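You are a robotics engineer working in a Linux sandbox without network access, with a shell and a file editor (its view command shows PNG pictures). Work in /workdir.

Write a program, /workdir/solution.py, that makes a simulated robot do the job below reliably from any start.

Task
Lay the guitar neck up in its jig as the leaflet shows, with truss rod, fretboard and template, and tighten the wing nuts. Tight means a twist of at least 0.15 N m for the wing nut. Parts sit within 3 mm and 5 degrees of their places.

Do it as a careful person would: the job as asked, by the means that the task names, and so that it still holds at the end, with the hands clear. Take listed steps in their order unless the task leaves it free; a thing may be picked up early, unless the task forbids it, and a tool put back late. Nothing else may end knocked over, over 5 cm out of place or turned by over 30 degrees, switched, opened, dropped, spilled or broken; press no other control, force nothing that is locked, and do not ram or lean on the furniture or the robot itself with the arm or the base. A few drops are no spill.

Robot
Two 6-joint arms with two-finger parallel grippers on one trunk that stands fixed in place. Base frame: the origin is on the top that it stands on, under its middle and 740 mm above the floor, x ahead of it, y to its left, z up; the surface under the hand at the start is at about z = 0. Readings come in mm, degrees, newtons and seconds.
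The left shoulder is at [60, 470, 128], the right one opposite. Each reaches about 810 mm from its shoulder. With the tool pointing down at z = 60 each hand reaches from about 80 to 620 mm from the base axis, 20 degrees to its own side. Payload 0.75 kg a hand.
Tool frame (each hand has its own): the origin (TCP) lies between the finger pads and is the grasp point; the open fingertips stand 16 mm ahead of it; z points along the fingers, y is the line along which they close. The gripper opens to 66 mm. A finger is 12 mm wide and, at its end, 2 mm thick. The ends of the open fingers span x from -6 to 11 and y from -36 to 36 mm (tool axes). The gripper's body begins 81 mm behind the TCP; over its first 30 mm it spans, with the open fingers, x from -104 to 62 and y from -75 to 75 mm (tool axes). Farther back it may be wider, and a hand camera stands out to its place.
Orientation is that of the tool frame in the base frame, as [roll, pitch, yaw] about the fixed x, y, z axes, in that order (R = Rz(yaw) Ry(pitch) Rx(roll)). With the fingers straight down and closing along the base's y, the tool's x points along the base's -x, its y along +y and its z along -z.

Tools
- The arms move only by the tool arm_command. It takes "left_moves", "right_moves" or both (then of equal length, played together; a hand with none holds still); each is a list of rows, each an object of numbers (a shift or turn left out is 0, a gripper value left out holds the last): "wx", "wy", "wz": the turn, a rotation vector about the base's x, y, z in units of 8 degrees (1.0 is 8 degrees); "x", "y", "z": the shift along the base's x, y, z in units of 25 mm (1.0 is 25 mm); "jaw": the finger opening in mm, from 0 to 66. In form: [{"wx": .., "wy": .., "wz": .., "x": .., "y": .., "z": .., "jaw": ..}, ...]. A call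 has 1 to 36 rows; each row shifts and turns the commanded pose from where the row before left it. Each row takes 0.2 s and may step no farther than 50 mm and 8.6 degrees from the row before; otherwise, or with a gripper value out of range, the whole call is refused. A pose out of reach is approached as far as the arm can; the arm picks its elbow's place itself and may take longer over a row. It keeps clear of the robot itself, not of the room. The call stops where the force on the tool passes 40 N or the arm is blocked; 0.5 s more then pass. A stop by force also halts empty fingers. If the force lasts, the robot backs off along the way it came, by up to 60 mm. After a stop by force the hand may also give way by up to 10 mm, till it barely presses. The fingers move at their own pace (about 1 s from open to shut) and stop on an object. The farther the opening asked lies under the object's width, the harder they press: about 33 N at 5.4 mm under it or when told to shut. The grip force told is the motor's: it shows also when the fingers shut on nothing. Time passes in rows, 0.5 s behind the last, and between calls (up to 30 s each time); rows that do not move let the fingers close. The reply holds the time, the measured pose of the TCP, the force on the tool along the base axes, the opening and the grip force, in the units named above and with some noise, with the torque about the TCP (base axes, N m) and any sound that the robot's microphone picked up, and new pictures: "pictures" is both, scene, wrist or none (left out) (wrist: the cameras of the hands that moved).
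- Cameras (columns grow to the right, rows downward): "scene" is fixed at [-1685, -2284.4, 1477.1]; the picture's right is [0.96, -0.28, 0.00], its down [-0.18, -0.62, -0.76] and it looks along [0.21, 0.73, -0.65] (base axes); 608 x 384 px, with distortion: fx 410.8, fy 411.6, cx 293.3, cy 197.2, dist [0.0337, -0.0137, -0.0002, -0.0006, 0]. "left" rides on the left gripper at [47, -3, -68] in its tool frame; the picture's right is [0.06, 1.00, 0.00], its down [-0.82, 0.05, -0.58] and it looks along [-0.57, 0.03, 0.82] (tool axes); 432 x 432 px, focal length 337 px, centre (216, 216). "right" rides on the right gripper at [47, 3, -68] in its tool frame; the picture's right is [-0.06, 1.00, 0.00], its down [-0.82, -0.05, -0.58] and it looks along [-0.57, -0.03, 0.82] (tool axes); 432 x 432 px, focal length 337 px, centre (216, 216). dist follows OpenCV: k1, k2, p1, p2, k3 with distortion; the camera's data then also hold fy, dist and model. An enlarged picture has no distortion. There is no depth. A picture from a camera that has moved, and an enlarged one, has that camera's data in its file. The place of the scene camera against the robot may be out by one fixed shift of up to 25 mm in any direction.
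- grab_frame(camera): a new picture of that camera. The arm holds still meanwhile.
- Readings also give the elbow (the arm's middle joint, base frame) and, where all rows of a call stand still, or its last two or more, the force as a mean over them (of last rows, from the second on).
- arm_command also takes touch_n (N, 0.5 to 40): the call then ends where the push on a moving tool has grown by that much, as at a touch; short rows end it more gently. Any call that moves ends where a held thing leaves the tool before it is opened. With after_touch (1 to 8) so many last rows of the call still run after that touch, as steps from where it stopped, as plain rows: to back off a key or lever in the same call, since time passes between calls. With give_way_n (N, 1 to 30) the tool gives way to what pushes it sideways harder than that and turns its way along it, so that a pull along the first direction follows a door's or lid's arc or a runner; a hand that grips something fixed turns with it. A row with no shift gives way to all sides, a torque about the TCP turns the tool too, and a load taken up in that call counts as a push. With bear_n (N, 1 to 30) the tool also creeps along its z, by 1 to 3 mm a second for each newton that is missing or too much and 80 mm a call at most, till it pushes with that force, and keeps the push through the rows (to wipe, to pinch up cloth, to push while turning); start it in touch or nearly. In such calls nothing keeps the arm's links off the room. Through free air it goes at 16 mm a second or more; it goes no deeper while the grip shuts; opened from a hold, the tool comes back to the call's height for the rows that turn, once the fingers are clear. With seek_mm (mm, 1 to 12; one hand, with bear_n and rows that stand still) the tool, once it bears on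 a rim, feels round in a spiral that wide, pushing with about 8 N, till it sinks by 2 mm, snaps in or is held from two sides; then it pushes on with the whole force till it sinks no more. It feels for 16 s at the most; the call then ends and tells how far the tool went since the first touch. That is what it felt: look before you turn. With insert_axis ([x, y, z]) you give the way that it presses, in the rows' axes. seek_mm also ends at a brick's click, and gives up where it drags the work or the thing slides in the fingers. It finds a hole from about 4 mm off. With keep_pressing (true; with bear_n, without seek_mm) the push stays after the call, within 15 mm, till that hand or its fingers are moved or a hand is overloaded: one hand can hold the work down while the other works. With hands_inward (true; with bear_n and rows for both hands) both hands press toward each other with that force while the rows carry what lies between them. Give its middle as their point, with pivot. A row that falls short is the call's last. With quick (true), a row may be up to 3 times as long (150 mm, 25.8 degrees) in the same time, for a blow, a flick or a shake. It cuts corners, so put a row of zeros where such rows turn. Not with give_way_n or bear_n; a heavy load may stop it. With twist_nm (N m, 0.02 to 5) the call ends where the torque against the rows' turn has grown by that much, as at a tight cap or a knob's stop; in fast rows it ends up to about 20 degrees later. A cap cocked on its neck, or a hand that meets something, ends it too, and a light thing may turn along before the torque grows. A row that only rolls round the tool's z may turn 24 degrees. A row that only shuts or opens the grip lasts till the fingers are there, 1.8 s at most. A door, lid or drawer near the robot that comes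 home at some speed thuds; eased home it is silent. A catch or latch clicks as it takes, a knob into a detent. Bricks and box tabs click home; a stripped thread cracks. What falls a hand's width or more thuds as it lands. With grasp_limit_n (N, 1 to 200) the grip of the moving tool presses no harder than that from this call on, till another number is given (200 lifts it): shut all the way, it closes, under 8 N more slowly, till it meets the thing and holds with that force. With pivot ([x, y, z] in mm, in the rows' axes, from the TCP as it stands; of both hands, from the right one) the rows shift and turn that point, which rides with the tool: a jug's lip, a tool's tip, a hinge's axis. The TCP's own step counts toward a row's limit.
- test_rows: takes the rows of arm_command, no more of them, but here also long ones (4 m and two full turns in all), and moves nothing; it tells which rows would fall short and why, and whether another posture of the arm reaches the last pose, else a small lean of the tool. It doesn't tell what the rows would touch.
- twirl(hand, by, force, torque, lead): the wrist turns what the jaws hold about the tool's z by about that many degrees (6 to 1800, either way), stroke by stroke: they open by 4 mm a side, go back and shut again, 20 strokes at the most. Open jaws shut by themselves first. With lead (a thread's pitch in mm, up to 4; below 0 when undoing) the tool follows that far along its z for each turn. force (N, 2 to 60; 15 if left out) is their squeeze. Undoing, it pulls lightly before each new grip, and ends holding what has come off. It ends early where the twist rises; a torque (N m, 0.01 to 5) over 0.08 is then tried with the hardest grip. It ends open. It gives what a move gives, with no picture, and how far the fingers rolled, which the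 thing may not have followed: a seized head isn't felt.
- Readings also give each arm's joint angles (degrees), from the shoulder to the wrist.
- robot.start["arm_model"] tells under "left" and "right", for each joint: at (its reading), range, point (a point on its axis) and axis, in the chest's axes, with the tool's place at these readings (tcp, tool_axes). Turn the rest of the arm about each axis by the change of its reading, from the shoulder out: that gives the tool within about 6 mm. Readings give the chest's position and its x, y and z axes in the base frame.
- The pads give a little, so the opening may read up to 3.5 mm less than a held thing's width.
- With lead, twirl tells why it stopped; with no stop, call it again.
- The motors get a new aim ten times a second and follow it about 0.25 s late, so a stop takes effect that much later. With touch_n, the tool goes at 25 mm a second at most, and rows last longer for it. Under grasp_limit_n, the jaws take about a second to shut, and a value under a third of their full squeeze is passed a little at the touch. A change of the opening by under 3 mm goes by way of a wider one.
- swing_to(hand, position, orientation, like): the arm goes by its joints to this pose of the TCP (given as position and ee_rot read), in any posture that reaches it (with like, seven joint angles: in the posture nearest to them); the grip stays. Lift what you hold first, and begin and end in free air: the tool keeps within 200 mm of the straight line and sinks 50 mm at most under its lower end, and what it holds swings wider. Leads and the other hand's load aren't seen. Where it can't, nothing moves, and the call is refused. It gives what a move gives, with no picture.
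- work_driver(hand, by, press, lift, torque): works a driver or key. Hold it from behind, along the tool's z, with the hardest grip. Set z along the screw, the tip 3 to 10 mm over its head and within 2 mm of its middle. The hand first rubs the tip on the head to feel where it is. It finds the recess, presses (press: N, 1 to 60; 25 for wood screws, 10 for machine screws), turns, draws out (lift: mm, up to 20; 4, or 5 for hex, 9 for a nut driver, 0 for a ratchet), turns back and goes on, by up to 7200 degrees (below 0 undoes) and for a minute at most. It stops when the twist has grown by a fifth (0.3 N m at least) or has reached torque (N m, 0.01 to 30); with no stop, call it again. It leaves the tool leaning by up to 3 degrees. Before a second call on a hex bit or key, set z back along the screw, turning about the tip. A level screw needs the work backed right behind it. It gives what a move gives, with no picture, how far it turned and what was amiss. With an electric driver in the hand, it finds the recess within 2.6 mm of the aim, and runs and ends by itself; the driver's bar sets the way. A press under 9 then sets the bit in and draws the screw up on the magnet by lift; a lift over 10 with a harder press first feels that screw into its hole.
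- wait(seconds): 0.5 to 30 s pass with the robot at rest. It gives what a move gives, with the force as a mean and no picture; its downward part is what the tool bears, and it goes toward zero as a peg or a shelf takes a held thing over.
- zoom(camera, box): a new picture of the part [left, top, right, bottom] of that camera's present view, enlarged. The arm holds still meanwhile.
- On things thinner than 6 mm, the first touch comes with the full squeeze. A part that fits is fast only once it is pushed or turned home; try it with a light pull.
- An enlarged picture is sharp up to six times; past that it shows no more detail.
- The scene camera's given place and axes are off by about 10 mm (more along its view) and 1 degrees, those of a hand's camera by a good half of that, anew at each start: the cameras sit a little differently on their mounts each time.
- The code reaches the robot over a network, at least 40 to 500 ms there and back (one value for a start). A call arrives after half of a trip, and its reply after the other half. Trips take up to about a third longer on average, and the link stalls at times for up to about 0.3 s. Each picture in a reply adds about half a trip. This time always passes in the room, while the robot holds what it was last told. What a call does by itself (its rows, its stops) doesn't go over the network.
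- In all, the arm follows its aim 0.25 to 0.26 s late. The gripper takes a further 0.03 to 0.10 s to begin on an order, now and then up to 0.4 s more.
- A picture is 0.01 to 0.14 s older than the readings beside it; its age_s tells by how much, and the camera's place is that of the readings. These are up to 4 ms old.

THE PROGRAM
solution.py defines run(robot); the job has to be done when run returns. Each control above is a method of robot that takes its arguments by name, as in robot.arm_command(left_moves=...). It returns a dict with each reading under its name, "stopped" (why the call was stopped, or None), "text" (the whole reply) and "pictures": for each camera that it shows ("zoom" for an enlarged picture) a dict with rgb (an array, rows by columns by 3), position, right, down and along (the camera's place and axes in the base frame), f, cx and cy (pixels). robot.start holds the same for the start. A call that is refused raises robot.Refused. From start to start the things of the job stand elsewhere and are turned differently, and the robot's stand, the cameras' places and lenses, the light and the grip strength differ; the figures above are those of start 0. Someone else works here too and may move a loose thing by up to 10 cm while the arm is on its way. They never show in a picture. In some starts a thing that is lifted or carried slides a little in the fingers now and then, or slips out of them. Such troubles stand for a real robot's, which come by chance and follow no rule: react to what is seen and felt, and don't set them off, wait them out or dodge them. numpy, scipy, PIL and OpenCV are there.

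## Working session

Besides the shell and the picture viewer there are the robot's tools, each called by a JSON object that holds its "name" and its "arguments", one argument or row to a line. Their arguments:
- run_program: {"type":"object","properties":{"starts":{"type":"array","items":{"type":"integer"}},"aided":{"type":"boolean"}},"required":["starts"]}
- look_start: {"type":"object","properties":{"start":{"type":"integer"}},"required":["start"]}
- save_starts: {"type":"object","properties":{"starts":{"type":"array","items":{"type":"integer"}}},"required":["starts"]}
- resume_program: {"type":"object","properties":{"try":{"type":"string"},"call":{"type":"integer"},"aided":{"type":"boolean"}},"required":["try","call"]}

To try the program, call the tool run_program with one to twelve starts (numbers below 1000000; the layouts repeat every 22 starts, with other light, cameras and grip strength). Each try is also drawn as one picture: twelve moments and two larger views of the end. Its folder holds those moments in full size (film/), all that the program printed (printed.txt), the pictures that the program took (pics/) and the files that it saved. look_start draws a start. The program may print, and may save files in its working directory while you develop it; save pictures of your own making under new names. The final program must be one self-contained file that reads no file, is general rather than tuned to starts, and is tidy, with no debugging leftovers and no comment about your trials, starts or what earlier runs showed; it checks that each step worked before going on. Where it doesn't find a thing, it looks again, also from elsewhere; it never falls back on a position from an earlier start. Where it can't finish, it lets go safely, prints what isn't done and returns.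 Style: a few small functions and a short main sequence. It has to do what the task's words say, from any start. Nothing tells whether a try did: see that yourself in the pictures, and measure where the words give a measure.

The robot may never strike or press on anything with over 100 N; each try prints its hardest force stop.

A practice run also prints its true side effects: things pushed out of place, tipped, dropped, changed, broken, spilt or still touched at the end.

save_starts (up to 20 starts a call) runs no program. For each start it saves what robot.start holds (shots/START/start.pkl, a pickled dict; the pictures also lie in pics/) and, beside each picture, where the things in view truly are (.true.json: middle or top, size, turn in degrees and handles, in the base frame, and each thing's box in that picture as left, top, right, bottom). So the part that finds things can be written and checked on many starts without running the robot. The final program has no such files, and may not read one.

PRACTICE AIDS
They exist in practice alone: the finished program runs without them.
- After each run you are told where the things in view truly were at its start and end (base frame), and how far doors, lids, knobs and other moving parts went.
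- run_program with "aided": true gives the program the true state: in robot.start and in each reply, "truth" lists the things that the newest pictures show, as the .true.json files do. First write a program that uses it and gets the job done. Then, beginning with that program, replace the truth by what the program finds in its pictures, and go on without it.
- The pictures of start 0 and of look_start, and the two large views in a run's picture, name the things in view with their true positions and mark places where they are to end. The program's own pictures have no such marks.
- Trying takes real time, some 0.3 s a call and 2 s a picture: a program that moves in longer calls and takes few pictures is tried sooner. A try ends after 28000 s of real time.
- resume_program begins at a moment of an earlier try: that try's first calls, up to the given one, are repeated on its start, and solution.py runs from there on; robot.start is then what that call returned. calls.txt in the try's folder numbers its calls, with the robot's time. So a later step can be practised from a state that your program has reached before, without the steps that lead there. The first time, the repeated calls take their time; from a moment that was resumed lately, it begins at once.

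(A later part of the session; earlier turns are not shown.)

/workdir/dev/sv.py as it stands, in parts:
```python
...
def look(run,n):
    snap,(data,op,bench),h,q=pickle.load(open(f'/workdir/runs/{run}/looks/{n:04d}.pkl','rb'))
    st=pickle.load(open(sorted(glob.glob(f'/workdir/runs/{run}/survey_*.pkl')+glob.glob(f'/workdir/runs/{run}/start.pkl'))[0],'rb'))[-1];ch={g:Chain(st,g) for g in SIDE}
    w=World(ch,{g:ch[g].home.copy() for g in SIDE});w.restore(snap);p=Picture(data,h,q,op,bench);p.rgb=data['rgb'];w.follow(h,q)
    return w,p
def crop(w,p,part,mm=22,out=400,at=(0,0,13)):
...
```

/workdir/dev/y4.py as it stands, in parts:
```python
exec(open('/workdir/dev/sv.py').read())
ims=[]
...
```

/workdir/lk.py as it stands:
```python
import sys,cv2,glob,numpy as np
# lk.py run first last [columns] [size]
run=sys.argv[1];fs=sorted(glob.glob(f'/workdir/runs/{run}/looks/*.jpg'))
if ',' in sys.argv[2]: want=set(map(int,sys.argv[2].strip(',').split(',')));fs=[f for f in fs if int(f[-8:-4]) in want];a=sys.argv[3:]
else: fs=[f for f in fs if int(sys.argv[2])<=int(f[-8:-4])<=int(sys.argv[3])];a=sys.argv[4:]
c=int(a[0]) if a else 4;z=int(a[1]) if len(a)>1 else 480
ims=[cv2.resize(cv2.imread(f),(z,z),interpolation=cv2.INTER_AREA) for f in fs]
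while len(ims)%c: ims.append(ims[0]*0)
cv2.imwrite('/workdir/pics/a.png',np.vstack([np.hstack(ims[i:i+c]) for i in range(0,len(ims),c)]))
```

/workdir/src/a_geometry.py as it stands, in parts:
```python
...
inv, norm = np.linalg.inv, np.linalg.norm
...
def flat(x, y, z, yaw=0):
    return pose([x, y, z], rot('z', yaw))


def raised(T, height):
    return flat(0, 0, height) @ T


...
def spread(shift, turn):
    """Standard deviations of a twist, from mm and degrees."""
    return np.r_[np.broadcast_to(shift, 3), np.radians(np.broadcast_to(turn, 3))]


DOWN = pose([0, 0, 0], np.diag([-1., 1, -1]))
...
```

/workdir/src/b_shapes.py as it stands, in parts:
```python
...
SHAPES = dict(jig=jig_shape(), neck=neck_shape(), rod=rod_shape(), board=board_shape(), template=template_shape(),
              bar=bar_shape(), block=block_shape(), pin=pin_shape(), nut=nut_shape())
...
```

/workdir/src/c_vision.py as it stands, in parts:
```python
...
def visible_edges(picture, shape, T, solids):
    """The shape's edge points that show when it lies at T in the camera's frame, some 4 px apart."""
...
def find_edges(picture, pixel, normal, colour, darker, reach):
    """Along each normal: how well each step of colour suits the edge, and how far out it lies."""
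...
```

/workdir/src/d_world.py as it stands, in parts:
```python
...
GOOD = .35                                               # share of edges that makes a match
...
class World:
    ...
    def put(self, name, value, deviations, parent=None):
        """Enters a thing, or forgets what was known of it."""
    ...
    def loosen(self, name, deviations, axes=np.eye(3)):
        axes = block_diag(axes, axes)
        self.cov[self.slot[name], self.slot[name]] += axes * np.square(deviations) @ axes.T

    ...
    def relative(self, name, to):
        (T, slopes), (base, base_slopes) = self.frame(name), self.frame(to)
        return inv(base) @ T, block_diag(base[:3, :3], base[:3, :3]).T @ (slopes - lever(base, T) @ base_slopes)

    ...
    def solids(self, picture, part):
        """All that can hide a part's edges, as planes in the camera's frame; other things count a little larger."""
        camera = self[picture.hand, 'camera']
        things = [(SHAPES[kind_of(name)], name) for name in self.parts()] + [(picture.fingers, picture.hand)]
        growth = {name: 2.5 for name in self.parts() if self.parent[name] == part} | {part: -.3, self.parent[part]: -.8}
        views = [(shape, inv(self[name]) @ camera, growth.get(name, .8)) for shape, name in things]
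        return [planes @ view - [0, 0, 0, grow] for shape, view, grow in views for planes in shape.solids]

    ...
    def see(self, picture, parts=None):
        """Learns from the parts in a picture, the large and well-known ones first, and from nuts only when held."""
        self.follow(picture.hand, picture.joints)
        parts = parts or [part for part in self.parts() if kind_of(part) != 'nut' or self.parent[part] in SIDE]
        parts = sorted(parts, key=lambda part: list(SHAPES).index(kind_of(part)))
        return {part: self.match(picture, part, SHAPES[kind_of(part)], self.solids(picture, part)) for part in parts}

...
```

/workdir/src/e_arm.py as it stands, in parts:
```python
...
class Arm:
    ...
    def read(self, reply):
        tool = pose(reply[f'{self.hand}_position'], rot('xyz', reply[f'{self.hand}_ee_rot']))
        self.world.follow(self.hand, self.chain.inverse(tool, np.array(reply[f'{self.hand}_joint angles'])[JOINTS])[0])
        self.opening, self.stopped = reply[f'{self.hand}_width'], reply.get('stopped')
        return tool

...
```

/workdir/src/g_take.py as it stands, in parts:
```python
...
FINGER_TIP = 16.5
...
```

```bash
cd /workdir; tail -32 runs/013_start2/printed.txt | cut -c1-260; ls runs/014_start2 runs/014_start2/looks
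```

```text
[291 530s] plan bar 0 (547.2,-216.5,-0.1 yaw -78.76 tilt 0.00) ('right', '(-0.0,-5.6,20.8 yaw 90.00 tilt 20.00)', '(363.0,-32.7,45.9 yaw -90.29 tilt 0.04)')
[291 530s] plan bar 0 (547.2,-216.5,-0.1 yaw -78.76 tilt 0.00) ('right', '(-0.0,-5.6,20.8 yaw 90.00 tilt 20.00)', '(363.0,-32.7,45.9 yaw -90.29 tilt 0.04)')
[294 537s] look right bar 0:1.00
[294 537s]     TRUE bar 0 [553.0, -213.0, 8.0] yaw 102.0 tilt 0 z [0.0, 16.0] est (547.9,-216.4,-0.1 yaw -78.90 tilt 0.01)
[296 540s] look right bar 0:1.00
[296 540s]     TRUE bar 0 [553.0, -213.0, 8.0] yaw 102.0 tilt 0 z [0.0, 16.0] est (548.5,-216.7,-0.1 yaw -78.90 tilt 0.01)
[297 543s] settle right [ 0.01  0.1   0.55  0.18 -0.09  0.17] lag [-0.27  0.34  0.25 -0.27 -0.   -0.16]
[298 544s] lower 16.1 tool [ 541.98 -217.87   20.81] give [-0.86 -0.06 -0.37  0.17  0.12 -0.14] F [0.4, -0.6, 2.4] M [-0.05, 0.07, 0.05] w 41.7
[299 546s] jaw 0 tool [ 540.33 -215.21   19.74] give [-2.57  2.65 -1.48  0.06  0.21  0.03] F [-2.4, -1.4, 4.2] M [0.06, -0.01, 0.02] w 22.8
[300 548s] lift 45.0 tool [ 541.14 -214.86   61.03] give [ -5.77  -0.25 -22.07  -1.1    2.36  -0.33] F [-0.1, 0.6, -3.9] M [0.01, -0.06, 0.0] w 22.8
[300 548s] TAKE bar 0 True
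[304 553s] look right jig:1.00 neck:1.00 board:0.92 bar 0:0.84 bar 0 in hand moved [-0.84  0.03 -1.41  0.02 -0.46  0.43]
[304 553s]     TRUE bar 0 [367.0, -29.0, 108.0] yaw 90.0 tilt 0 z [99.0, 116.0] est (361.8,-31.8,99.1 yaw -90.35 tilt 0.09)
[305 556s] settle right [ 1.11  0.48  1.28 -0.05 -0.18 -0.19] lag [-0.26  0.18  0.73 -0.09 -0.34 -0.28]
[306 556s] look right jig:1.00 neck:0.27 board:0.92 bar 0:0.85 bar 0 in hand moved [ 0.03  0.02 -0.05 -0.06  0.05  0.03]
[306 556s]     TRUE bar 0 [367.0, -30.0, 87.0] yaw 90.0 tilt 1 z [78.0, 96.0] est (361.8,-32.8,78.2 yaw -90.11 tilt 0.22)
[307 556s] look right jig:1.00 neck:0.16 board:0.92 bar 0:0.86 bar 0 in hand moved [-0.02  0.01 -0.02 -0.03  0.03  0.01]
[307 556s]     TRUE bar 0 [367.0, -30.0, 87.0] yaw 90.0 tilt 1 z [78.0, 95.0] est (361.6,-32.8,77.9 yaw -90.11 tilt 0.27)
[308 560s] settle right [-0.12 -0.37 -0.93  0.03 -0.18  0.08] lag [-0.3   0.3   0.31  0.11  0.06 -0.42]
[309 562s] lower 8.9 tool [356.17 -31.62  87.92] give [-0.16  0.79 -1.21 -0.09  0.2  -0.03] F [-0.4, 0.5, 2.6] M [-0.09, 0.09, 0.0] w 22.8
[310 564s] lower 7.2 tool [355.71 -32.01  81.03] give [-0.63  0.45 -0.95  0.1   0.2   0.04] F [0.8, -0.1, 1.6] M [-0.1, 0.09, 0.03] w 22.8
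[311 565s] lower 6.9 tool [355.75 -31.8   74.18] give [-0.61  0.71 -0.97  0.01  0.2   0.01] F [0.8, 0.9, 1.2] M [-0.08, 0.09, 0.0] w 22.8
[312 566s] lower 6.9 tool [355.59 -31.89  67.99] give [-0.78  0.67 -0.33  0.1   0.2   0.04] F [1.3, 1.1, 2.0] M [-0.08, 0.11, 0.01] w 22.8
[313 568s] lower 6.0 tool [355.84 -31.57  64.52] give [-0.57  1.    2.16  0.19 -0.1  -0.02] F [-0.1, -0.9, 7.1] M [-0.09, -0.07, 0.04] w 22.8
[313 568s] INSERT bar 0 True [-1.17 -0.39 -0.62 -0.03  0.14 -0.02]
[314 569s] jaw 42 tool [356.35 -32.08  64.36] give [-0.07  0.5   1.96 -0.   -0.19 -0.09] F [-0.3, -2.4, 5.4] M [-0.03, 0.0, 0.04] w 41.5
[315 572s] lift 45.0 tool [356.81 -31.95 107.2 ] give [ -3.83  -2.01 -20.02  -1.97   1.14  -0.44] F [0.3, 0.5, -3.4] M [0.03, -0.07, -0.04] w 41.9
[318 575s] look right jig:0.51 neck:0.88 board:0.80 bar 0:0.59 bar 1:0.79
[318 575s]     TRUE bar 0 [368.0, -29.0, 54.0] yaw 90.0 tilt 0 z [46.0, 62.0] est (362.7,-32.6,45.7 yaw -90.35 tilt 0.55)
[318 575s] found at bar 0 [-0.13 -0.26 -0.22 -0.02 -0.53 -0.06]
[318 575s] SEATED bar 0 True [-0.19 -0.27 -0.01  0.   -0.   -0.06]
[318 575s] CHECKPOINT bar 0 cpu 140
runs/014_start2:
calls.txt
cp_371.pkl
cp_440.pkl
film
film.png
looks
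pics
printed.txt
solution.py
start.pkl

runs/014_start2/looks:
0321.jpg
0321.pkl
0323.jpg
0323.pkl
0332.jpg
0332.pkl
0334.jpg
0334.pkl
0335.jpg
0335.pkl
0368.jpg
0368.pkl
0373.jpg
0373.pkl
0375.jpg
0375.pkl
0377.jpg
0377.pkl
0388.jpg
0388.pkl
0390.jpg
0390.pkl
0391.jpg
0391.pkl
0396.jpg
0396.pkl
0398.jpg
0398.pkl
0399.jpg
0399.pkl
0437.jpg
0437.pkl
0442.jpg
0442.pkl
0444.jpg
0444.pkl
0455.jpg
0455.pkl
0457.jpg
0457.pkl
0459.jpg
0459.pkl
0470.jpg
0470.pkl
0472.jpg
0472.pkl
0474.jpg
0474.pkl
0485.jpg
0485.pkl
0487.jpg
0487.pkl
0489.jpg
0489.pkl
0500.jpg
0500.pkl
0504.jpg
0504.pkl
0506.jpg
0506.pkl
0513.jpg
0513.pkl
0517.jpg
0517.pkl
0519.jpg
0519.pkl
0530.jpg
0530.pkl
0534.jpg
0534.pkl
0536.jpg
0536.pkl
0547.jpg
0547.pkl
0551.jpg
0551.pkl
0553.jpg
0553.pkl
0567.jpg
0567.pkl
0574.jpg
0574.pkl
0581.jpg
0581.pkl
0588.jpg
0588.pkl
0595.jpg
0595.pkl
0602.jpg
0602.pkl
0609.jpg
0609.pkl
0616.jpg
0616.pkl
0622.jpg
0622.pkl
```

```bash
cd /workdir; python3 lk.py 014_start2 332,334,335,368,388,390,391,398,437, 3 540
```

```text
(no output)
```

View /workdir/pics/a.png

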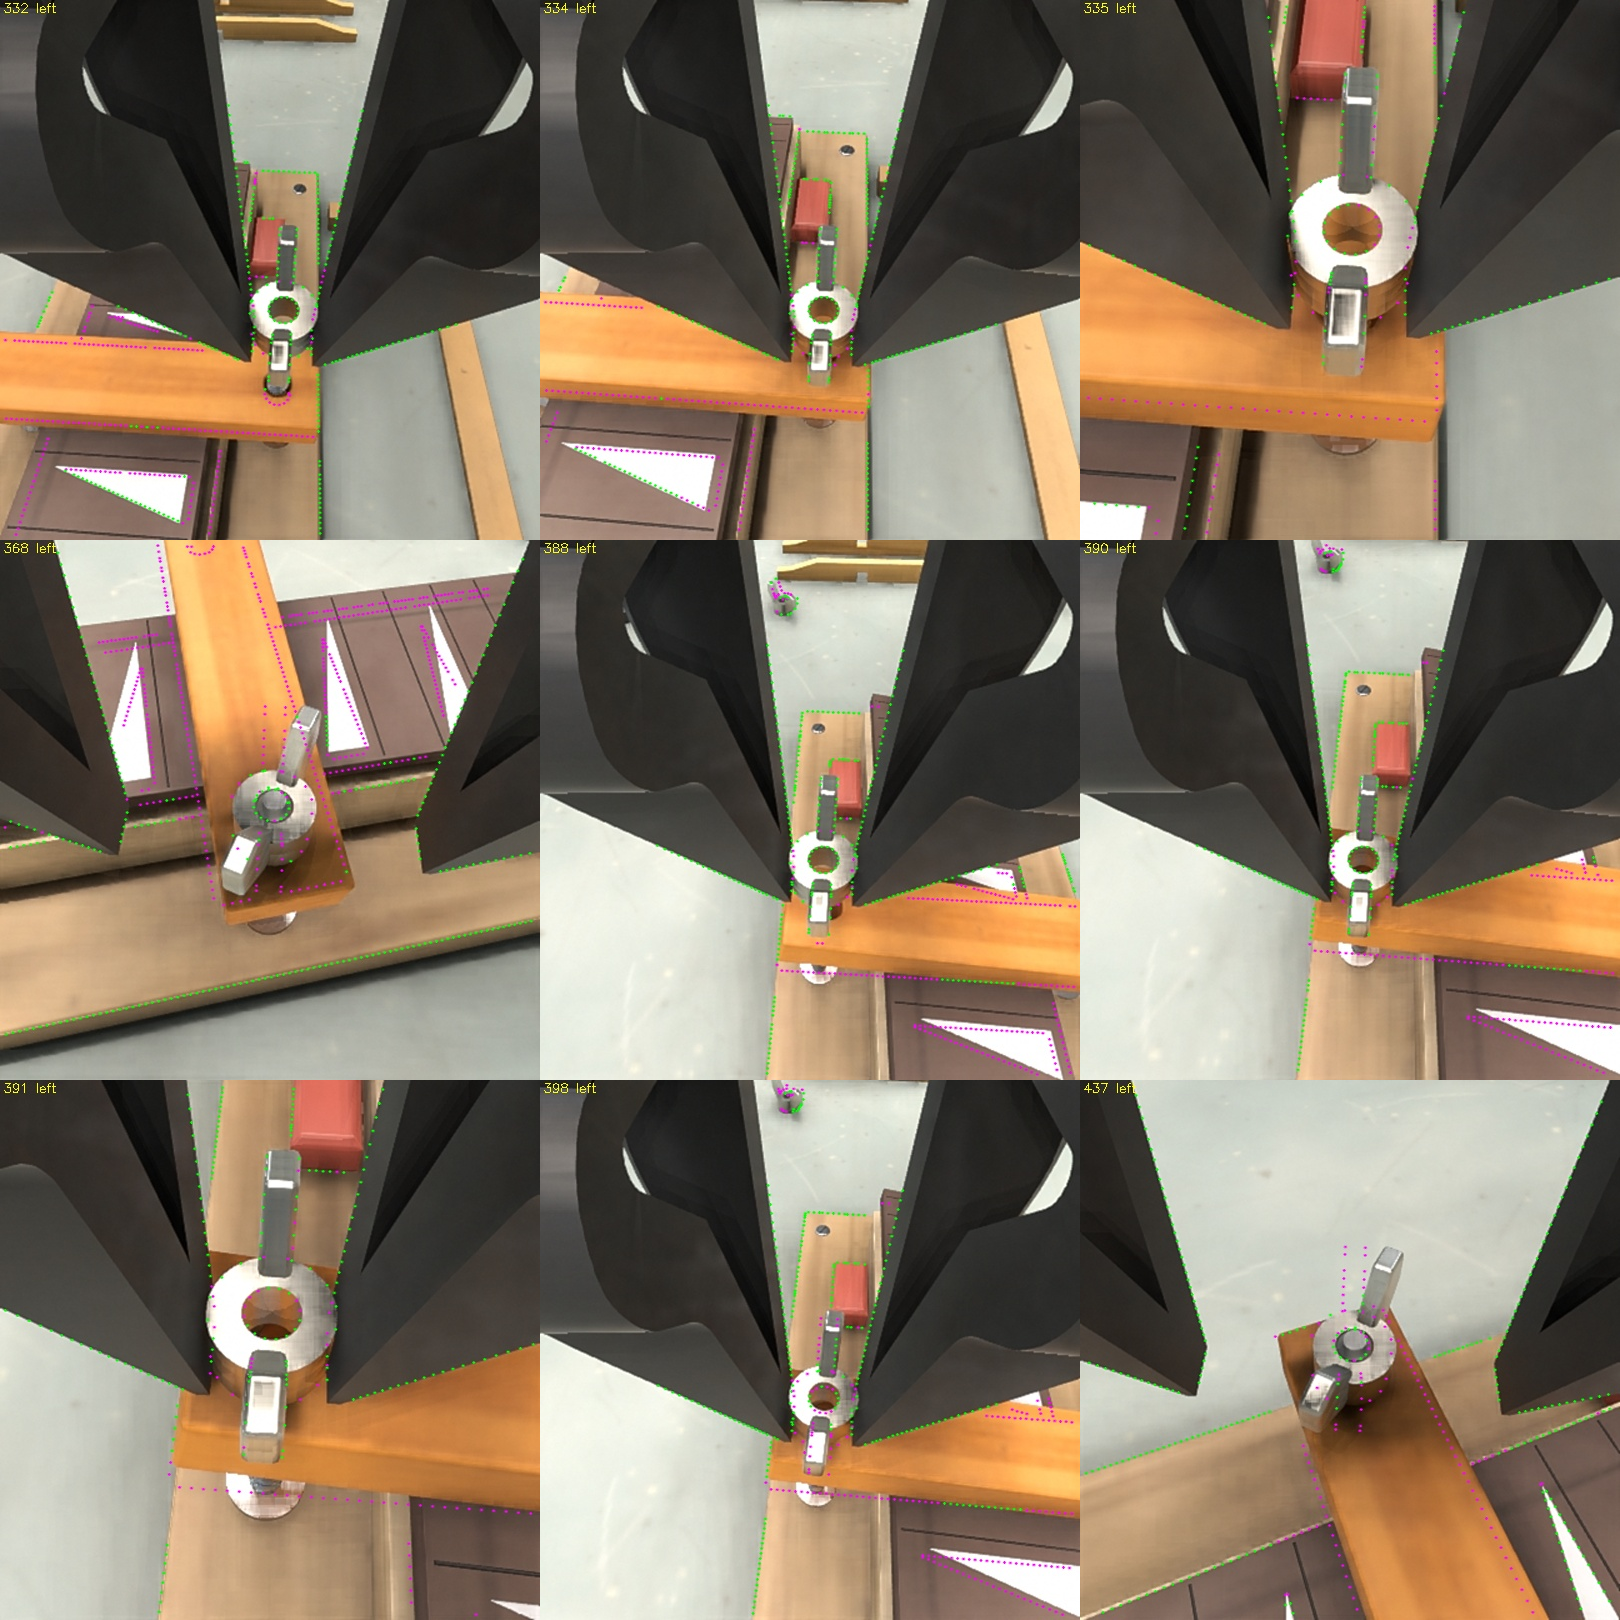

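```bash
cd /workdir; awk -F'[][ ]' '$2>=440' runs/014_start2/printed.txt | grep -v "sweep\|TRUE\|look" | cut -c1-330 | head -75
```

```text
resumed at 571.8
[440 857s] CHECKPOINT started nut 2 cpu 25
[440 857s] plan nut 0 (193.1,401.4,-0.0 yaw 88.68 tilt 0.00) None
[440 857s] plan nut 3 (279.5,450.0,0.0 yaw -53.57 tilt 0.00) None
[440 857s] plan nut 0 (193.1,401.4,-0.0 yaw 88.68 tilt 0.00) None
[440 857s] plan nut 0 (193.1,401.4,-0.0 yaw 88.68 tilt 0.00) ('left', '(-5.6,0.0,19.3 yaw 180.00 tilt 20.00)', '(200.0,0.0,0.0 yaw 0.00 tilt 0.00)')
[443 863s] NOTE arm_command None left hand out of reach, approached as far as the arm can: row 3 (row 3: the arm would meet the robot's body; short by 12.0 mm and 1.0 degrees)
[446 867s] NOTE arm_command None left hand out of reach, approached as far as the arm can: row 4 (row 4: the arm would meet the robot's body; short by 4.0 mm and 1.0 degrees)
[447 868s] NOTE arm_command None left hand out of reach, approached as far as the arm can: row 5 (row 5: the arm would meet the robot's body; short by 5.0 mm and 1.0 degrees)
[448 870s] NOTE arm_command None left hand out of reach, approached as far as the arm can: row 5 (row 5: the arm would meet the robot's body; short by 3.0 mm and 0.0 degrees)
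[448 870s] settle left [-3.91 -0.59 -4.75  0.37  0.71  0.62] lag [-0.63 -7.41 -3.72  0.07  8.73 -5.4 ]
[449 871s] NOTE arm_command None left hand out of reach, approached as far as the arm can: row 2 (row 2: the arm would meet the robot's body; short by 4.0 mm and 0.0 degrees)
[449 871s] lower 24.9 tool [196.36 397.75  43.79] give [ 2.04 -0.35 26.26 -0.31 -0.33 -0.23] F [1.4, 0.4, 3.0] M [0.07, 0.03, -0.07] w 34.0
[450 873s] jaw 0 tool [196.06 397.95  43.3 ] give [ 1.67 -0.06 25.81 -0.2  -0.15 -0.25] F [0.1, 0.9, 2.6] M [0.06, -0.03, -0.05] w 0.2
[450 873s] TAKE nut 0 False
[451 874s] jaw 34 tool [195.76 398.15  42.81] give [ 1.29  0.26 25.34  0.01  0.02 -0.19] F [1.0, 0.0, 2.4] M [-0.02, 0.02, -0.1] w 33.9
[452 877s] lift 45.0 tool [206.71 389.38 112.39] give [ 8.2  -6.35 14.59  0.94  0.24 -0.52] F [-1.8, -0.3, -4.0] M [-0.05, -0.1, 0.02] w 33.9
[455 880s] search 0.94:277,448,125 0.73:193,403,-88 0.68:306,313,-144 0.64:147,412,-137 0.55:114,379,-137 0.53:160,436,-95
[455 880s] locate nut 0 (193.2,402.9,0.0 yaw -88.39 tilt 0.00) 
[455 880s] RECOVERED nut 0
[455 880s] plan nut 0 (193.2,402.9,0.0 yaw -88.39 tilt 0.00) ('left', '(5.6,0.0,19.3 yaw 0.00 tilt 20.00)', '(200.0,0.0,0.0 yaw 30.00 tilt 0.00)')
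[458 885s] NOTE arm_command None left hand out of reach, approached as far as the arm can: row 3 (row 3: the arm would meet the robot's body; short by 21.0 mm and 2.0 degrees)
[463 893s] settle left [-3.21  0.84 -2.51  0.19  0.42  0.4 ] lag [ 0.17 -2.99 -6.86  1.07 10.76 -0.8 ]
[464 894s] NOTE arm_command None left hand out of reach, approached as far as the arm can: row 2 (row 2: the arm would meet the robot's body; short by 3.0 mm and 0.0 degrees)
[464 894s] lower 22.6 tool [194.98 396.6   41.55] give [ 0.66 -0.5  23.01 -0.1  -0.2  -0.21] F [0.6, 0.1, 2.1] M [0.07, 0.03, -0.07] w 33.7
[465 896s] jaw 0 tool [194.69 396.81  40.06] give [ 0.12 -0.14 21.7  -0.01 -0.09 -0.17] F [1.7, 0.4, 2.8] M [0.06, 0.06, -0.12] w 0.0
[465 896s] TAKE nut 0 False
[466 897s] jaw 34 tool [194.29 396.91  39.57] give [-0.34  0.06 21.27  0.09  0.09 -0.2 ] F [0.2, 0.4, 1.2] M [0.0, 0.02, -0.07] w 34.0
[467 900s] lift 45.0 tool [204.29 388.73 103.28] give [ 6.14 -4.49  9.51  1.1   0.32 -0.32] F [-0.8, -1.3, -5.3] M [-0.06, -0.09, 0.03] w 34.0
[470 903s] search 0.97:277,448,-54 0.92:193,403,91 0.66:306,313,-144 0.55:150,415,-137 0.48:160,439,-88 0.45:118,383,-137
[470 903s] locate nut 0 (193.2,402.8,0.0 yaw 90.54 tilt 0.00) 
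[470 903s] RECOVERED nut 0
[470 903s] plan nut 0 (193.2,402.8,0.0 yaw 90.54 tilt 0.00) ('left', '(-5.6,0.0,19.3 yaw 180.00 tilt 20.00)', '(200.0,0.0,0.0 yaw 0.00 tilt 0.00)')
[473 907s] NOTE arm_command None left hand out of reach, approached as far as the arm can: row 2 (row 2: the arm would meet the robot's body; short by 28.0 mm and 1.0 degrees)
[476 911s] NOTE arm_command None left hand out of reach, approached as far as the arm can: row 4 (row 4: the arm would meet the robot's body; short by 6.0 mm and 1.0 degrees)
[477 913s] NOTE arm_command None left hand out of reach, approached as far as the arm can: row 5 (row 5: the arm would meet the robot's body; short by 6.0 mm and 1.0 degrees)
[478 915s] NOTE arm_command None left hand out of reach, approached as far as the arm can: row 5 (row 5: the arm would meet the robot's body; short by 3.0 mm and 0.0 degrees)
[478 915s] settle left [-3.36 -0.49 -5.64  0.82  0.6   0.5 ] lag [ -1.58 -15.04  -9.52   1.57  21.13  -9.  ]
[479 916s] NOTE arm_command None left hand out of reach, approached as far as the arm can: row 2 (row 2: the arm would meet the robot's body; short by 3.0 mm and 0.0 degrees)
[479 916s] lower 25.7 tool [195.48 397.29  43.49] give [ 1.29 -0.74 26.38 -0.54 -0.18 -0.18] F [1.3, -0.1, 2.1] M [0.05, 0.08, -0.02] w 33.9
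[480 918s] jaw 0 tool [195.38 397.79  42.61] give [ 0.79  0.12 25.63 -0.14 -0.07  0.01] F [1.2, 0.8, 1.6] M [-0.09, 0.02, -0.02] w 0.0
[480 918s] TAKE nut 0 False
[481 919s] jaw 34 tool [195.08 397.9   42.61] give [ 0.53  0.25 25.72 -0.15 -0.07 -0.1 ] F [-0.5, 0.2, 1.3] M [-0.05, -0.07, -0.01] w 34.2
[482 922s] lift 45.0 tool [215.78 383.64 104.27] give [ 16.39 -11.88   2.4    1.34  -0.15  -1.17] F [0.0, 1.2, -4.2] M [-0.12, 0.0, -0.06] w 34.2
[485 925s] search 0.84:193,403,84 0.81:279,448,111 0.70:160,430,-102 0.60:307,315,-151 0.39:328,315,153 0.34:301,292,111
[485 925s] locate nut 0 (193.5,403.1,0.0 yaw 83.57 tilt 0.00) 
[485 925s] RECOVERED nut 0
[485 925s] plan nut 0 (193.5,403.1,0.0 yaw 83.57 tilt 0.00) ('left', '(0.0,0.0,19.0 yaw 0.00 tilt 0.00)', '(200.0,0.0,0.0 yaw 0.00 tilt 0.00)')
[488 931s] NOTE arm_command None left hand out of reach, approached as far as the arm can: row 1 (row 1: the arm would meet the robot's body; short by 12.0 mm and 1.0 degrees)
[490 934s] NOTE arm_command None left hand out of reach, approached as far as the arm can: row 5 (row 5: the arm would meet the robot's body; short by 3.0 mm and 1.0 degrees)
[491 935s] NOTE arm_command None left hand out of reach, approached as far as the arm can: row 4 (row 4: the arm would meet the robot's body; short by 6.0 mm and 1.0 degrees)
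[492 937s] NOTE arm_command None left hand out of reach, approached as far as the arm can: row 4 (row 4: the arm would meet the robot's body; short by 6.0 mm and 1.0 degrees)
[493 939s] NOTE arm_command None left hand out of reach, approached as far as the arm can: row 5 (row 5: the arm would meet the robot's body; short by 6.0 mm and 1.0 degrees)
[493 939s] settle left [-12.46  -1.54 -12.21  -0.15   2.67   1.72] lag [ -0.49 -11.75 -17.14  -2.44  26.2  -10.02]
[494 940s] NOTE arm_command None left hand out of reach, approached as far as the arm can: row 2 (row 2: the arm would meet the robot's body; short by 4.0 mm and 0.0 degrees)
[494 940s] lower 32.3 tool [204.64 404.94  51.01] give [ 7.05 -1.26 35.41 -0.21 -1.11 -1.09] F [2.0, -1.4, 0.7] M [0.07, 0.08, -0.08] w 34.3
[495 941s] jaw 0 tool [204.54 405.04  50.81] give [ 6.87 -1.14 35.3  -0.19 -1.11 -0.7 ] F [3.6, -1.0, 0.3] M [0.04, 0.11, -0.08] w 0.0
[495 941s] TAKE nut 0 False
[496 943s] jaw 34 tool [204.14 405.24  50.71] give [ 6.41 -0.93 35.25 -0.11 -1.   -0.72] F [-1.2, -0.1, 0.7] M [-0.01, -0.08, -0.01] w 33.8
[497 945s] lift 45.0 tool [236.06 391.13 117.98] give [ 27.89 -13.68   6.31  -0.13  -0.22  -1.  ] F [-4.0, 1.9, -2.1] M [-0.05, -0.04, 0.02] w 33.8
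[500 949s] search 0.90:194,403,91 0.76:155,419,-123 0.69:278,448,98 0.64:161,440,91 0.54:300,308,63 0.54:161,484,-88
[500 949s] locate nut 0 (193.8,402.6,0.0 yaw 90.54 tilt 0.00) 
[500 949s] RECOVERED nut 0
[500 949s] plan nut 0 (193.8,402.6,0.0 yaw 90.54 tilt 0.00) ('left', '(-5.6,0.0,19.3 yaw 180.00 tilt 20.00)', '(200.0,0.0,0.0 yaw 0.00 tilt 0.00)')
[502 952s] REFUSED swing_to it found no way there; nothing moved
[503 955s] NOTE arm_command None left hand out of reach, approached as far as the arm can: row 8 (row 8: the arm would meet the robot's body; short by 2.0 mm and 6.0 degrees)
[505 957s] NOTE arm_command None left hand out of reach, approached as far as the arm can: row 2 (row 2: the arm would meet the robot's body; short by 6.0 mm and 2.0 degrees)
[507 960s] NOTE arm_command stopped in row 6 (left hand): the force on the tool passed its limit at 48 N (the readings are from after the stop); the commanded pose is now the measured one left hand out of reach, approached as far as the arm can: row 6 (row 6: the arm would meet the robot's body; short by 2.0 mm and 8.0 degrees) 
[507 960s] settle left [ 29.35  -9.13  23.02  -1.83   0.32 -24.5 ] lag [ -0.49 -11.75 -17.14  -2.44  26.2  -10.02]
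[507 960s] TAKE nut 0 False
[508 961s] NOTE arm_command None stops so far: 1, the hardest at 48 N
[508 961s] jaw 34 tool [163.29 403.59  16.8 ] give [ 0.05  0.02 -0.   -0.05 -0.09 -0.11] F [1.5, 0.3, 2.9] M [-0.06, 0.1, 0.06] w 34.0
[509 963s] NOTE arm_command None stops so far: 1, the hardest at 48 N
[509 963s] lift 45.0 tool [185.3  389.81  42.42] give [  4.57  -3.32 -19.61   0.34   0.67  -0.79] F [-0.2, 0.1, -3.4] M [-0.03, -0.09, 0.03] w 33.9
[510 964s] NOTE arm_command None stops so far: 1, the hardest at 48 N
```

```bash
cd /workdir; grep "TURN\|settle" runs/014_start2/printed.txt | cut -c1-250 | head -34; grep -h "robot's body\|own" runs/01[0-3]*/printed.txt | cut -c1-250 | head
```

```text
[325 583s] settle left [-0.43  0.01 -0.   -0.01  0.11 -0.15] lag [-0.11  0.13 -0.07 -0.3   0.19  0.12]
[333 597s] settle left [-0.22 -1.67  3.14  0.1  -0.32  0.22] lag [-0.4   0.26  0.35  0.01 -0.19 -0.51]
[337 603s] settle left [-0.06  0.08  0.58  0.01 -0.28 -0.21] lag [-0.3   0.42 -0.   -0.08  0.14 -0.31]
[339 608s] TURN nut 1 0.2 False z 5.6 tool [409.91 167.9   85.09] give [ 0.17 -0.25  1.45 -0.15 -0.2   0.99] F [0.3, 1.1, 4.1] M [0.21, 0.1, 0.04] w 13.0 roll 154.3
[341 614s] settle left [-0.02 -0.56 -0.21  0.17  0.13 -0.02] lag [-0.37  0.21  0.3  -0.03 -0.15 -0.38]
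[342 618s] TURN nut 1 0.2 False z 5.1 tool [409.9  167.94  84.96] give [ 0.18  0.31  1.3   0.05 -0.11  0.71] F [-1.5, 2.1, 4.6] M [-0.06, -0.02, 0.02] w 13.1 roll 154.6
[344 623s] settle left [ 0.48  0.33 -0.41 -0.14  0.11  0.14] lag [-0.22  0.16  0.3  -0.23 -0.09 -0.32]
[345 626s] TURN nut 1 0.2 False z 4.6 tool [409.8  167.84  84.36] give [ 0.58  1.11  1.    0.08 -0.02  0.84] F [-1.2, 2.7, 5.8] M [0.12, -0.06, 0.03] w 13.1 roll 154.6
[347 632s] settle left [-0.22 -0.35  0.27  0.1  -0.16  0.06] lag [-0.35  0.2   0.28 -0.04 -0.06 -0.57]
[348 635s] TURN nut 1 0.2 False z 4.1 tool [409.6  167.93  83.59] give [-0.32  0.51 -1.6   0.21  0.05  1.19] F [-1.8, 1.9, 2.6] M [-0.03, -0.03, 0.1] w 13.1 roll 154.3
[350 640s] settle left [ 0.08  1.02  0.19 -0.25  0.13  0.04] lag [-0.13  0.37  0.05 -0.33  0.07 -0.3 ]
[351 644s] TURN nut 1 0.2 False z 3.6 tool [409.5  167.73  82.79] give [-0.11  1.71 -2.    0.09  0.38  0.81] F [-1.1, 1.0, 3.4] M [0.02, -0.07, 0.08] w 13.2 roll 154.8
[353 649s] settle left [ 0.28 -0.45 -0.73  0.19 -0.18 -0.14] lag [-0.26  0.24  0.11 -0.05  0.15 -0.38]
[354 652s] TURN nut 1 0.2 False z 3.1 tool [410.11 167.62  83.18] give [ 0.67  0.11 -2.    0.06 -0.11  1.06] F [0.7, 1.0, 2.1] M [0.1, 0.1, 0.08] w 13.4 roll 154.3
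[356 657s] settle left [-0.53 -0.27  0.79 -0.13  0.21 -0.01] lag [-0.23  0.29  0.2  -0.3  -0.06 -0.26]
[357 661s] TURN nut 1 0.2 False z 2.6 tool [409.21 167.94  81.18] give [-1.02  0.61 -2.01  0.18  0.37  1.18] F [0.7, 1.1, 4.2] M [-0.01, -0.08, 0.07] w 12.4 roll 154.1
[359 667s] settle left [ 0.87 -0.17  0.38  0.02 -0.04 -0.05] lag [-0.19  0.18  0.45 -0.26 -0.18 -0.18]
[360 670s] TURN nut 1 0.2 False z 2.1 tool [411.52 167.72  81.37] give [ 2.69  0.51 -1.69 -0.29 -0.22  1.12] F [4.0, -0.8, 0.0] M [0.09, 0.07, 0.09] w 12.4 roll 154.4
[362 675s] settle left [-0.82  0.44 -0.73 -0.05  0.09 -0.05] lag [-0.18  0.28  0.13 -0.36  0.   -0.08]
[363 678s] TURN nut 1 0.2 False z 1.6 tool [409.31 167.93  82.19] give [-1.22  1.31 -1.91  0.19  0.37  0.64] F [-0.8, 0.5, 3.6] M [0.04, -0.16, 0.07] w 12.5 roll 154.5
[365 683s] settle left [ 0.77 -0.76 -0.23  0.22 -0.09  0.06] lag [-0.28  0.02  0.51 -0.12 -0.19 -0.32]
[366 687s] TURN nut 1 0.2 False z 1.1 tool [410.51 167.82  81.68] give [ 1.58  0.01 -1.9  -0.03 -0.08  0.95] F [0.3, -0.2, 0.0] M [0.03, -0.19, 0.13] w 12.1 roll 154.5
[381 710s] settle left [ 0.86  0.55  0.14  0.11  0.03 -0.04] lag [-0.27  0.02  0.03 -0.14  0.03 -0.11]
[389 725s] settle left [ 0.23 -0.31  1.91 -0.26 -0.31  0.21] lag [-0.31  0.33 -0.03 -0.06  0.16 -0.39]
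[392 730s] settle left [ 0.39 -0.09 -0.07 -0.01  0.15 -0.06] lag [-0.22  0.22  0.12 -0.19  0.03 -0.18]
[397 746s] settle left [-0.26 -0.    0.88 -0.2  -0.1   0.01] lag [-0.22  0.44 -0.01 -0.24  0.15 -0.17]
[403 756s] settle left [-0.02 -0.17 -0.39  0.05  0.01 -0.06] lag [-0.2   0.27  0.17 -0.19  0.05 -0.15]
[406 770s] TURN nut 2 0.2 False z 5.6 tool [317.31 169.19  84.56] give [-0.31 -0.76 -0.33 -0.36 -0.04  0.96] F [0.8, 0.9, 3.0] M [0.01, -0.02, 0.11] w 12.8 roll 154.2
[408 774s] settle left [-0.01  0.51 -0.7  -0.02  0.21 -0.03] lag [-0.07  0.21  0.11 -0.38  0.04  0.08]
[409 778s] TURN nut 2 0.2 False z 5.1 tool [317.67 168.51  84.1 ] give [ 0.    1.48 -0.    0.11  0.28  0.98] F [0.7, 1.6, 6.9] M [0.13, 0.03, 0.09] w 12.4 roll 154.2
[411 784s] settle left [-0.31 -0.66  0.19  0.19 -0.09  0.11] lag [-0.26  0.12  0.27 -0.16 -0.12 -0.31]
[412 787s] TURN nut 2 0.2 False z 4.6 tool [317.67 168.51  83.71] give [-0.31  0.29  0.99  0.26  0.11  0.59] F [-0.8, 2.0, 5.2] M [0.19, -0.05, 0.04] w 12.2 roll 154.6
[414 793s] settle left [-0.11  0.02  0.09 -0.   -0.01  0.  ] lag [-0.28  0.15  0.25 -0.15 -0.11 -0.33]
[415 796s] TURN nut 2 0.2 False z 4.1 tool [318.07 168.12  84.  ] give [ 0.29  0.59 -1.3   0.08 -0.03  0.87] F [-0.3, 1.7, 0.4] M [-0.07, -0.18, 0.08] w 12.3 roll 154.5
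```

```bash
cd /workdir; cat dev/lib.py | head -40; cat > dev/z1.py <<'E'
exec(open('/workdir/dev/sv.py').read())
ims=[]
for n,nut in ((332,'nut 1'),(334,'nut 1'),(335,'nut 1'),(388,'nut 2'),(390,'nut 2'),(391,'nut 2'),(398,'nut 2'),(399,'nut 2')):
    w,p=look('014_start2',n)
    w.put(nut,inv(raised(DOWN@flat(0,0,-FINGER_TIP),2.5)),spread([1.5,.4,1.5],[1,3,2]),'left') if False else None
    G0=GOOD; GOOD=0.01
    w.loosen(nut,spread([1.5,.4,1.5],[.7,2,.7]))
    r=w.see(p,[nut]); GOOD=G0
    px,nm,sl,col,dk=visible_edges(p,SHAPES['nut'],w.relative(nut,(p.hand,'camera'))[0],w.solids(p,nut))
    m,o,_=find_edges(p,px,nm,col,dk,3);ok=((m>.15)&(abs(o)<1.5)).any(1)
    print(n,r,len(px),ok.mean().round(2),w.value[nut][:3,3],Rotation.from_matrix(w.value[nut][:3,:3]@DOWN[:3,:3]).as_euler('xyz',degrees=True),np.sqrt(np.diag(w.cov[w.slot[nut],w.slot[nut]]))[:3])
    ims.append(crop(w,p,nut,22,400,(0,0,10)))
cv2.imwrite('/workdir/pics/a.png',np.vstack([np.hstack(ims[:4]),np.hstack(ims[4:])])[...,::-1])
E
OMP_NUM_THREADS=1 python3 dev/z1.py
```

```text
import glob,pickle,time,json,sys
for _f in sorted(glob.glob('/workdir/src/[a-y]_*.py')): exec(compile(open(_f).read(),_f,'exec'))
np.set_printoptions(precision=2,suppress=True,linewidth=200)
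def save(name,im): cv2.imwrite('/workdir/pics/'+name,np.ascontiguousarray(im[...,::-1]))
def tile(ims,c):
    ims=list(ims)
    while len(ims)%c: ims.append(np.zeros_like(ims[0]))
    return np.vstack([np.hstack(ims[i:i+c]) for i in range(0,len(ims),c)])
def cam_pose(p): return pose(p['position'],Rotation.from_matrix(np.array([p['right'],p['down'],p['along']]).T).as_matrix())
def old(run):
    log=pickle.load(open(f'/workdir/runs/{run}/log.pkl','rb'));ch={h:Chain(log[0][2],h) for h in SIDE};raw=[]
    for i,(n,k,r) in enumerate(log):
        if 'left_position' in r: last=r
        for c,p in (r.get('pictures') or {}).items():
            h=k.get('camera') if c=='zoom' else c
            if h!='scene': raw.append((p,h,last,c=='zoom',i))
    bench={h:bench_colour([p['rgb'] for p,g,_,z,_ in raw if g==h and not z]) for h in SIDE};P=[]
    for p,h,r,z,i in raw:
        q=ch[h].inverse(cam_pose(p)@inv(given_mount(h)),np.array(r[h+'_joint angles'])[JOINTS])[0]
        pic=Picture(p,h,q,r[h+'_width'],bench[h]);pic.rgb=p['rgb'];pic.zoom=z;pic.i=i;P.append(pic)
    return World(ch,{h:ch[h].home.copy() for h in SIDE}),P
def overlay(w,pic,z=1.,text='',parts=None):
    im=cv2.resize(pic.rgb,None,fx=z,fy=z,interpolation=cv2.INTER_CUBIC)
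    for n in (parts or w.parts())+[pic.hand]:
        sh=pic.fingers if n in SIDE else SHAPES[kind_of(n)]
        px,nm,sl,col,dk=visible_edges(pic,sh,w.relative(n,(pic.hand,'camera'))[0],[] if n in SIDE else w.solids(pic,n))
        if not len(px): continue
        m,o,_=find_edges(pic,px,nm,col,dk,3);ok=((m>.15)&(abs(o)<1.5)).any(1)
        for u,g in zip(px,ok): cv2.circle(im,tuple(np.int32(u*z*8-4)),6,(0,255,0) if g else (255,0,255),-1,cv2.LINE_AA,3)
    im=np.ascontiguousarray(im[::-1,::-1]);cv2.putText(im,text,(3,12),0,.42,(255,255,0),1);return im
def truth(s):
    out={}
    for f in glob.glob(f'/workdir/shots/{s}/pics/*.true.json'):
        d=json.load(open(f))
        for t in (d if isinstance(d,list) else d['things']): out[(t['name'],tuple(t['centre']))]=t
    return out
332 {'nut 1': np.float64(0.4796623113119497)} 63 0.89 [-0.34  0.07 16.49] [ 0.04 -2.39  0.35] [0.65 0.2  1.01]
334 {'nut 1': np.float64(0.2642050788164698)} 62 0.89 [-0.01  0.07 15.97] [-0.01 -2.1   0.16] [0.77 0.19 1.04]
335 {'nut 1': np.float64(0.23420722944235117)} 64 0.77 [ 1.33  0.12 14.8 ] [-0.17  1.11  1.03] [0.71 0.18 1.  ]
388 {'nut 2': np.float64(0.4615018674980735)} 62 0.92 [ 1.14  0.07 17.91] [   0.52    2.77 -179.08] [0.6  0.2  1.05]
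390 {'nut 2': np.float64(0.30702813437774)} 62 0.89 [ 1.54  0.08 17.35] [   0.48    2.21 -178.56] [0.76 0.2  1.12]
391 {'nut 2': np.float64(0.2017288154036856)} 66 0.7 [ 0.76  0.16 18.4 ] [  -0.19    3.19 -178.27] [0.64 0.18 0.91]
398 {'nut 2': np.float64(0.22367193890304846)} 65 0.86 [ 1.41  0.1  15.61] [   1.59    3.86 -175.81] [0.85 0.21 1.14]
399 {'nut 2': np.float64(0.21508107582404007)} 68 0.62 [ 1.3   0.15 15.78] [   1.37    4.52 -176.43] [0.62 0.18 0.78]
```

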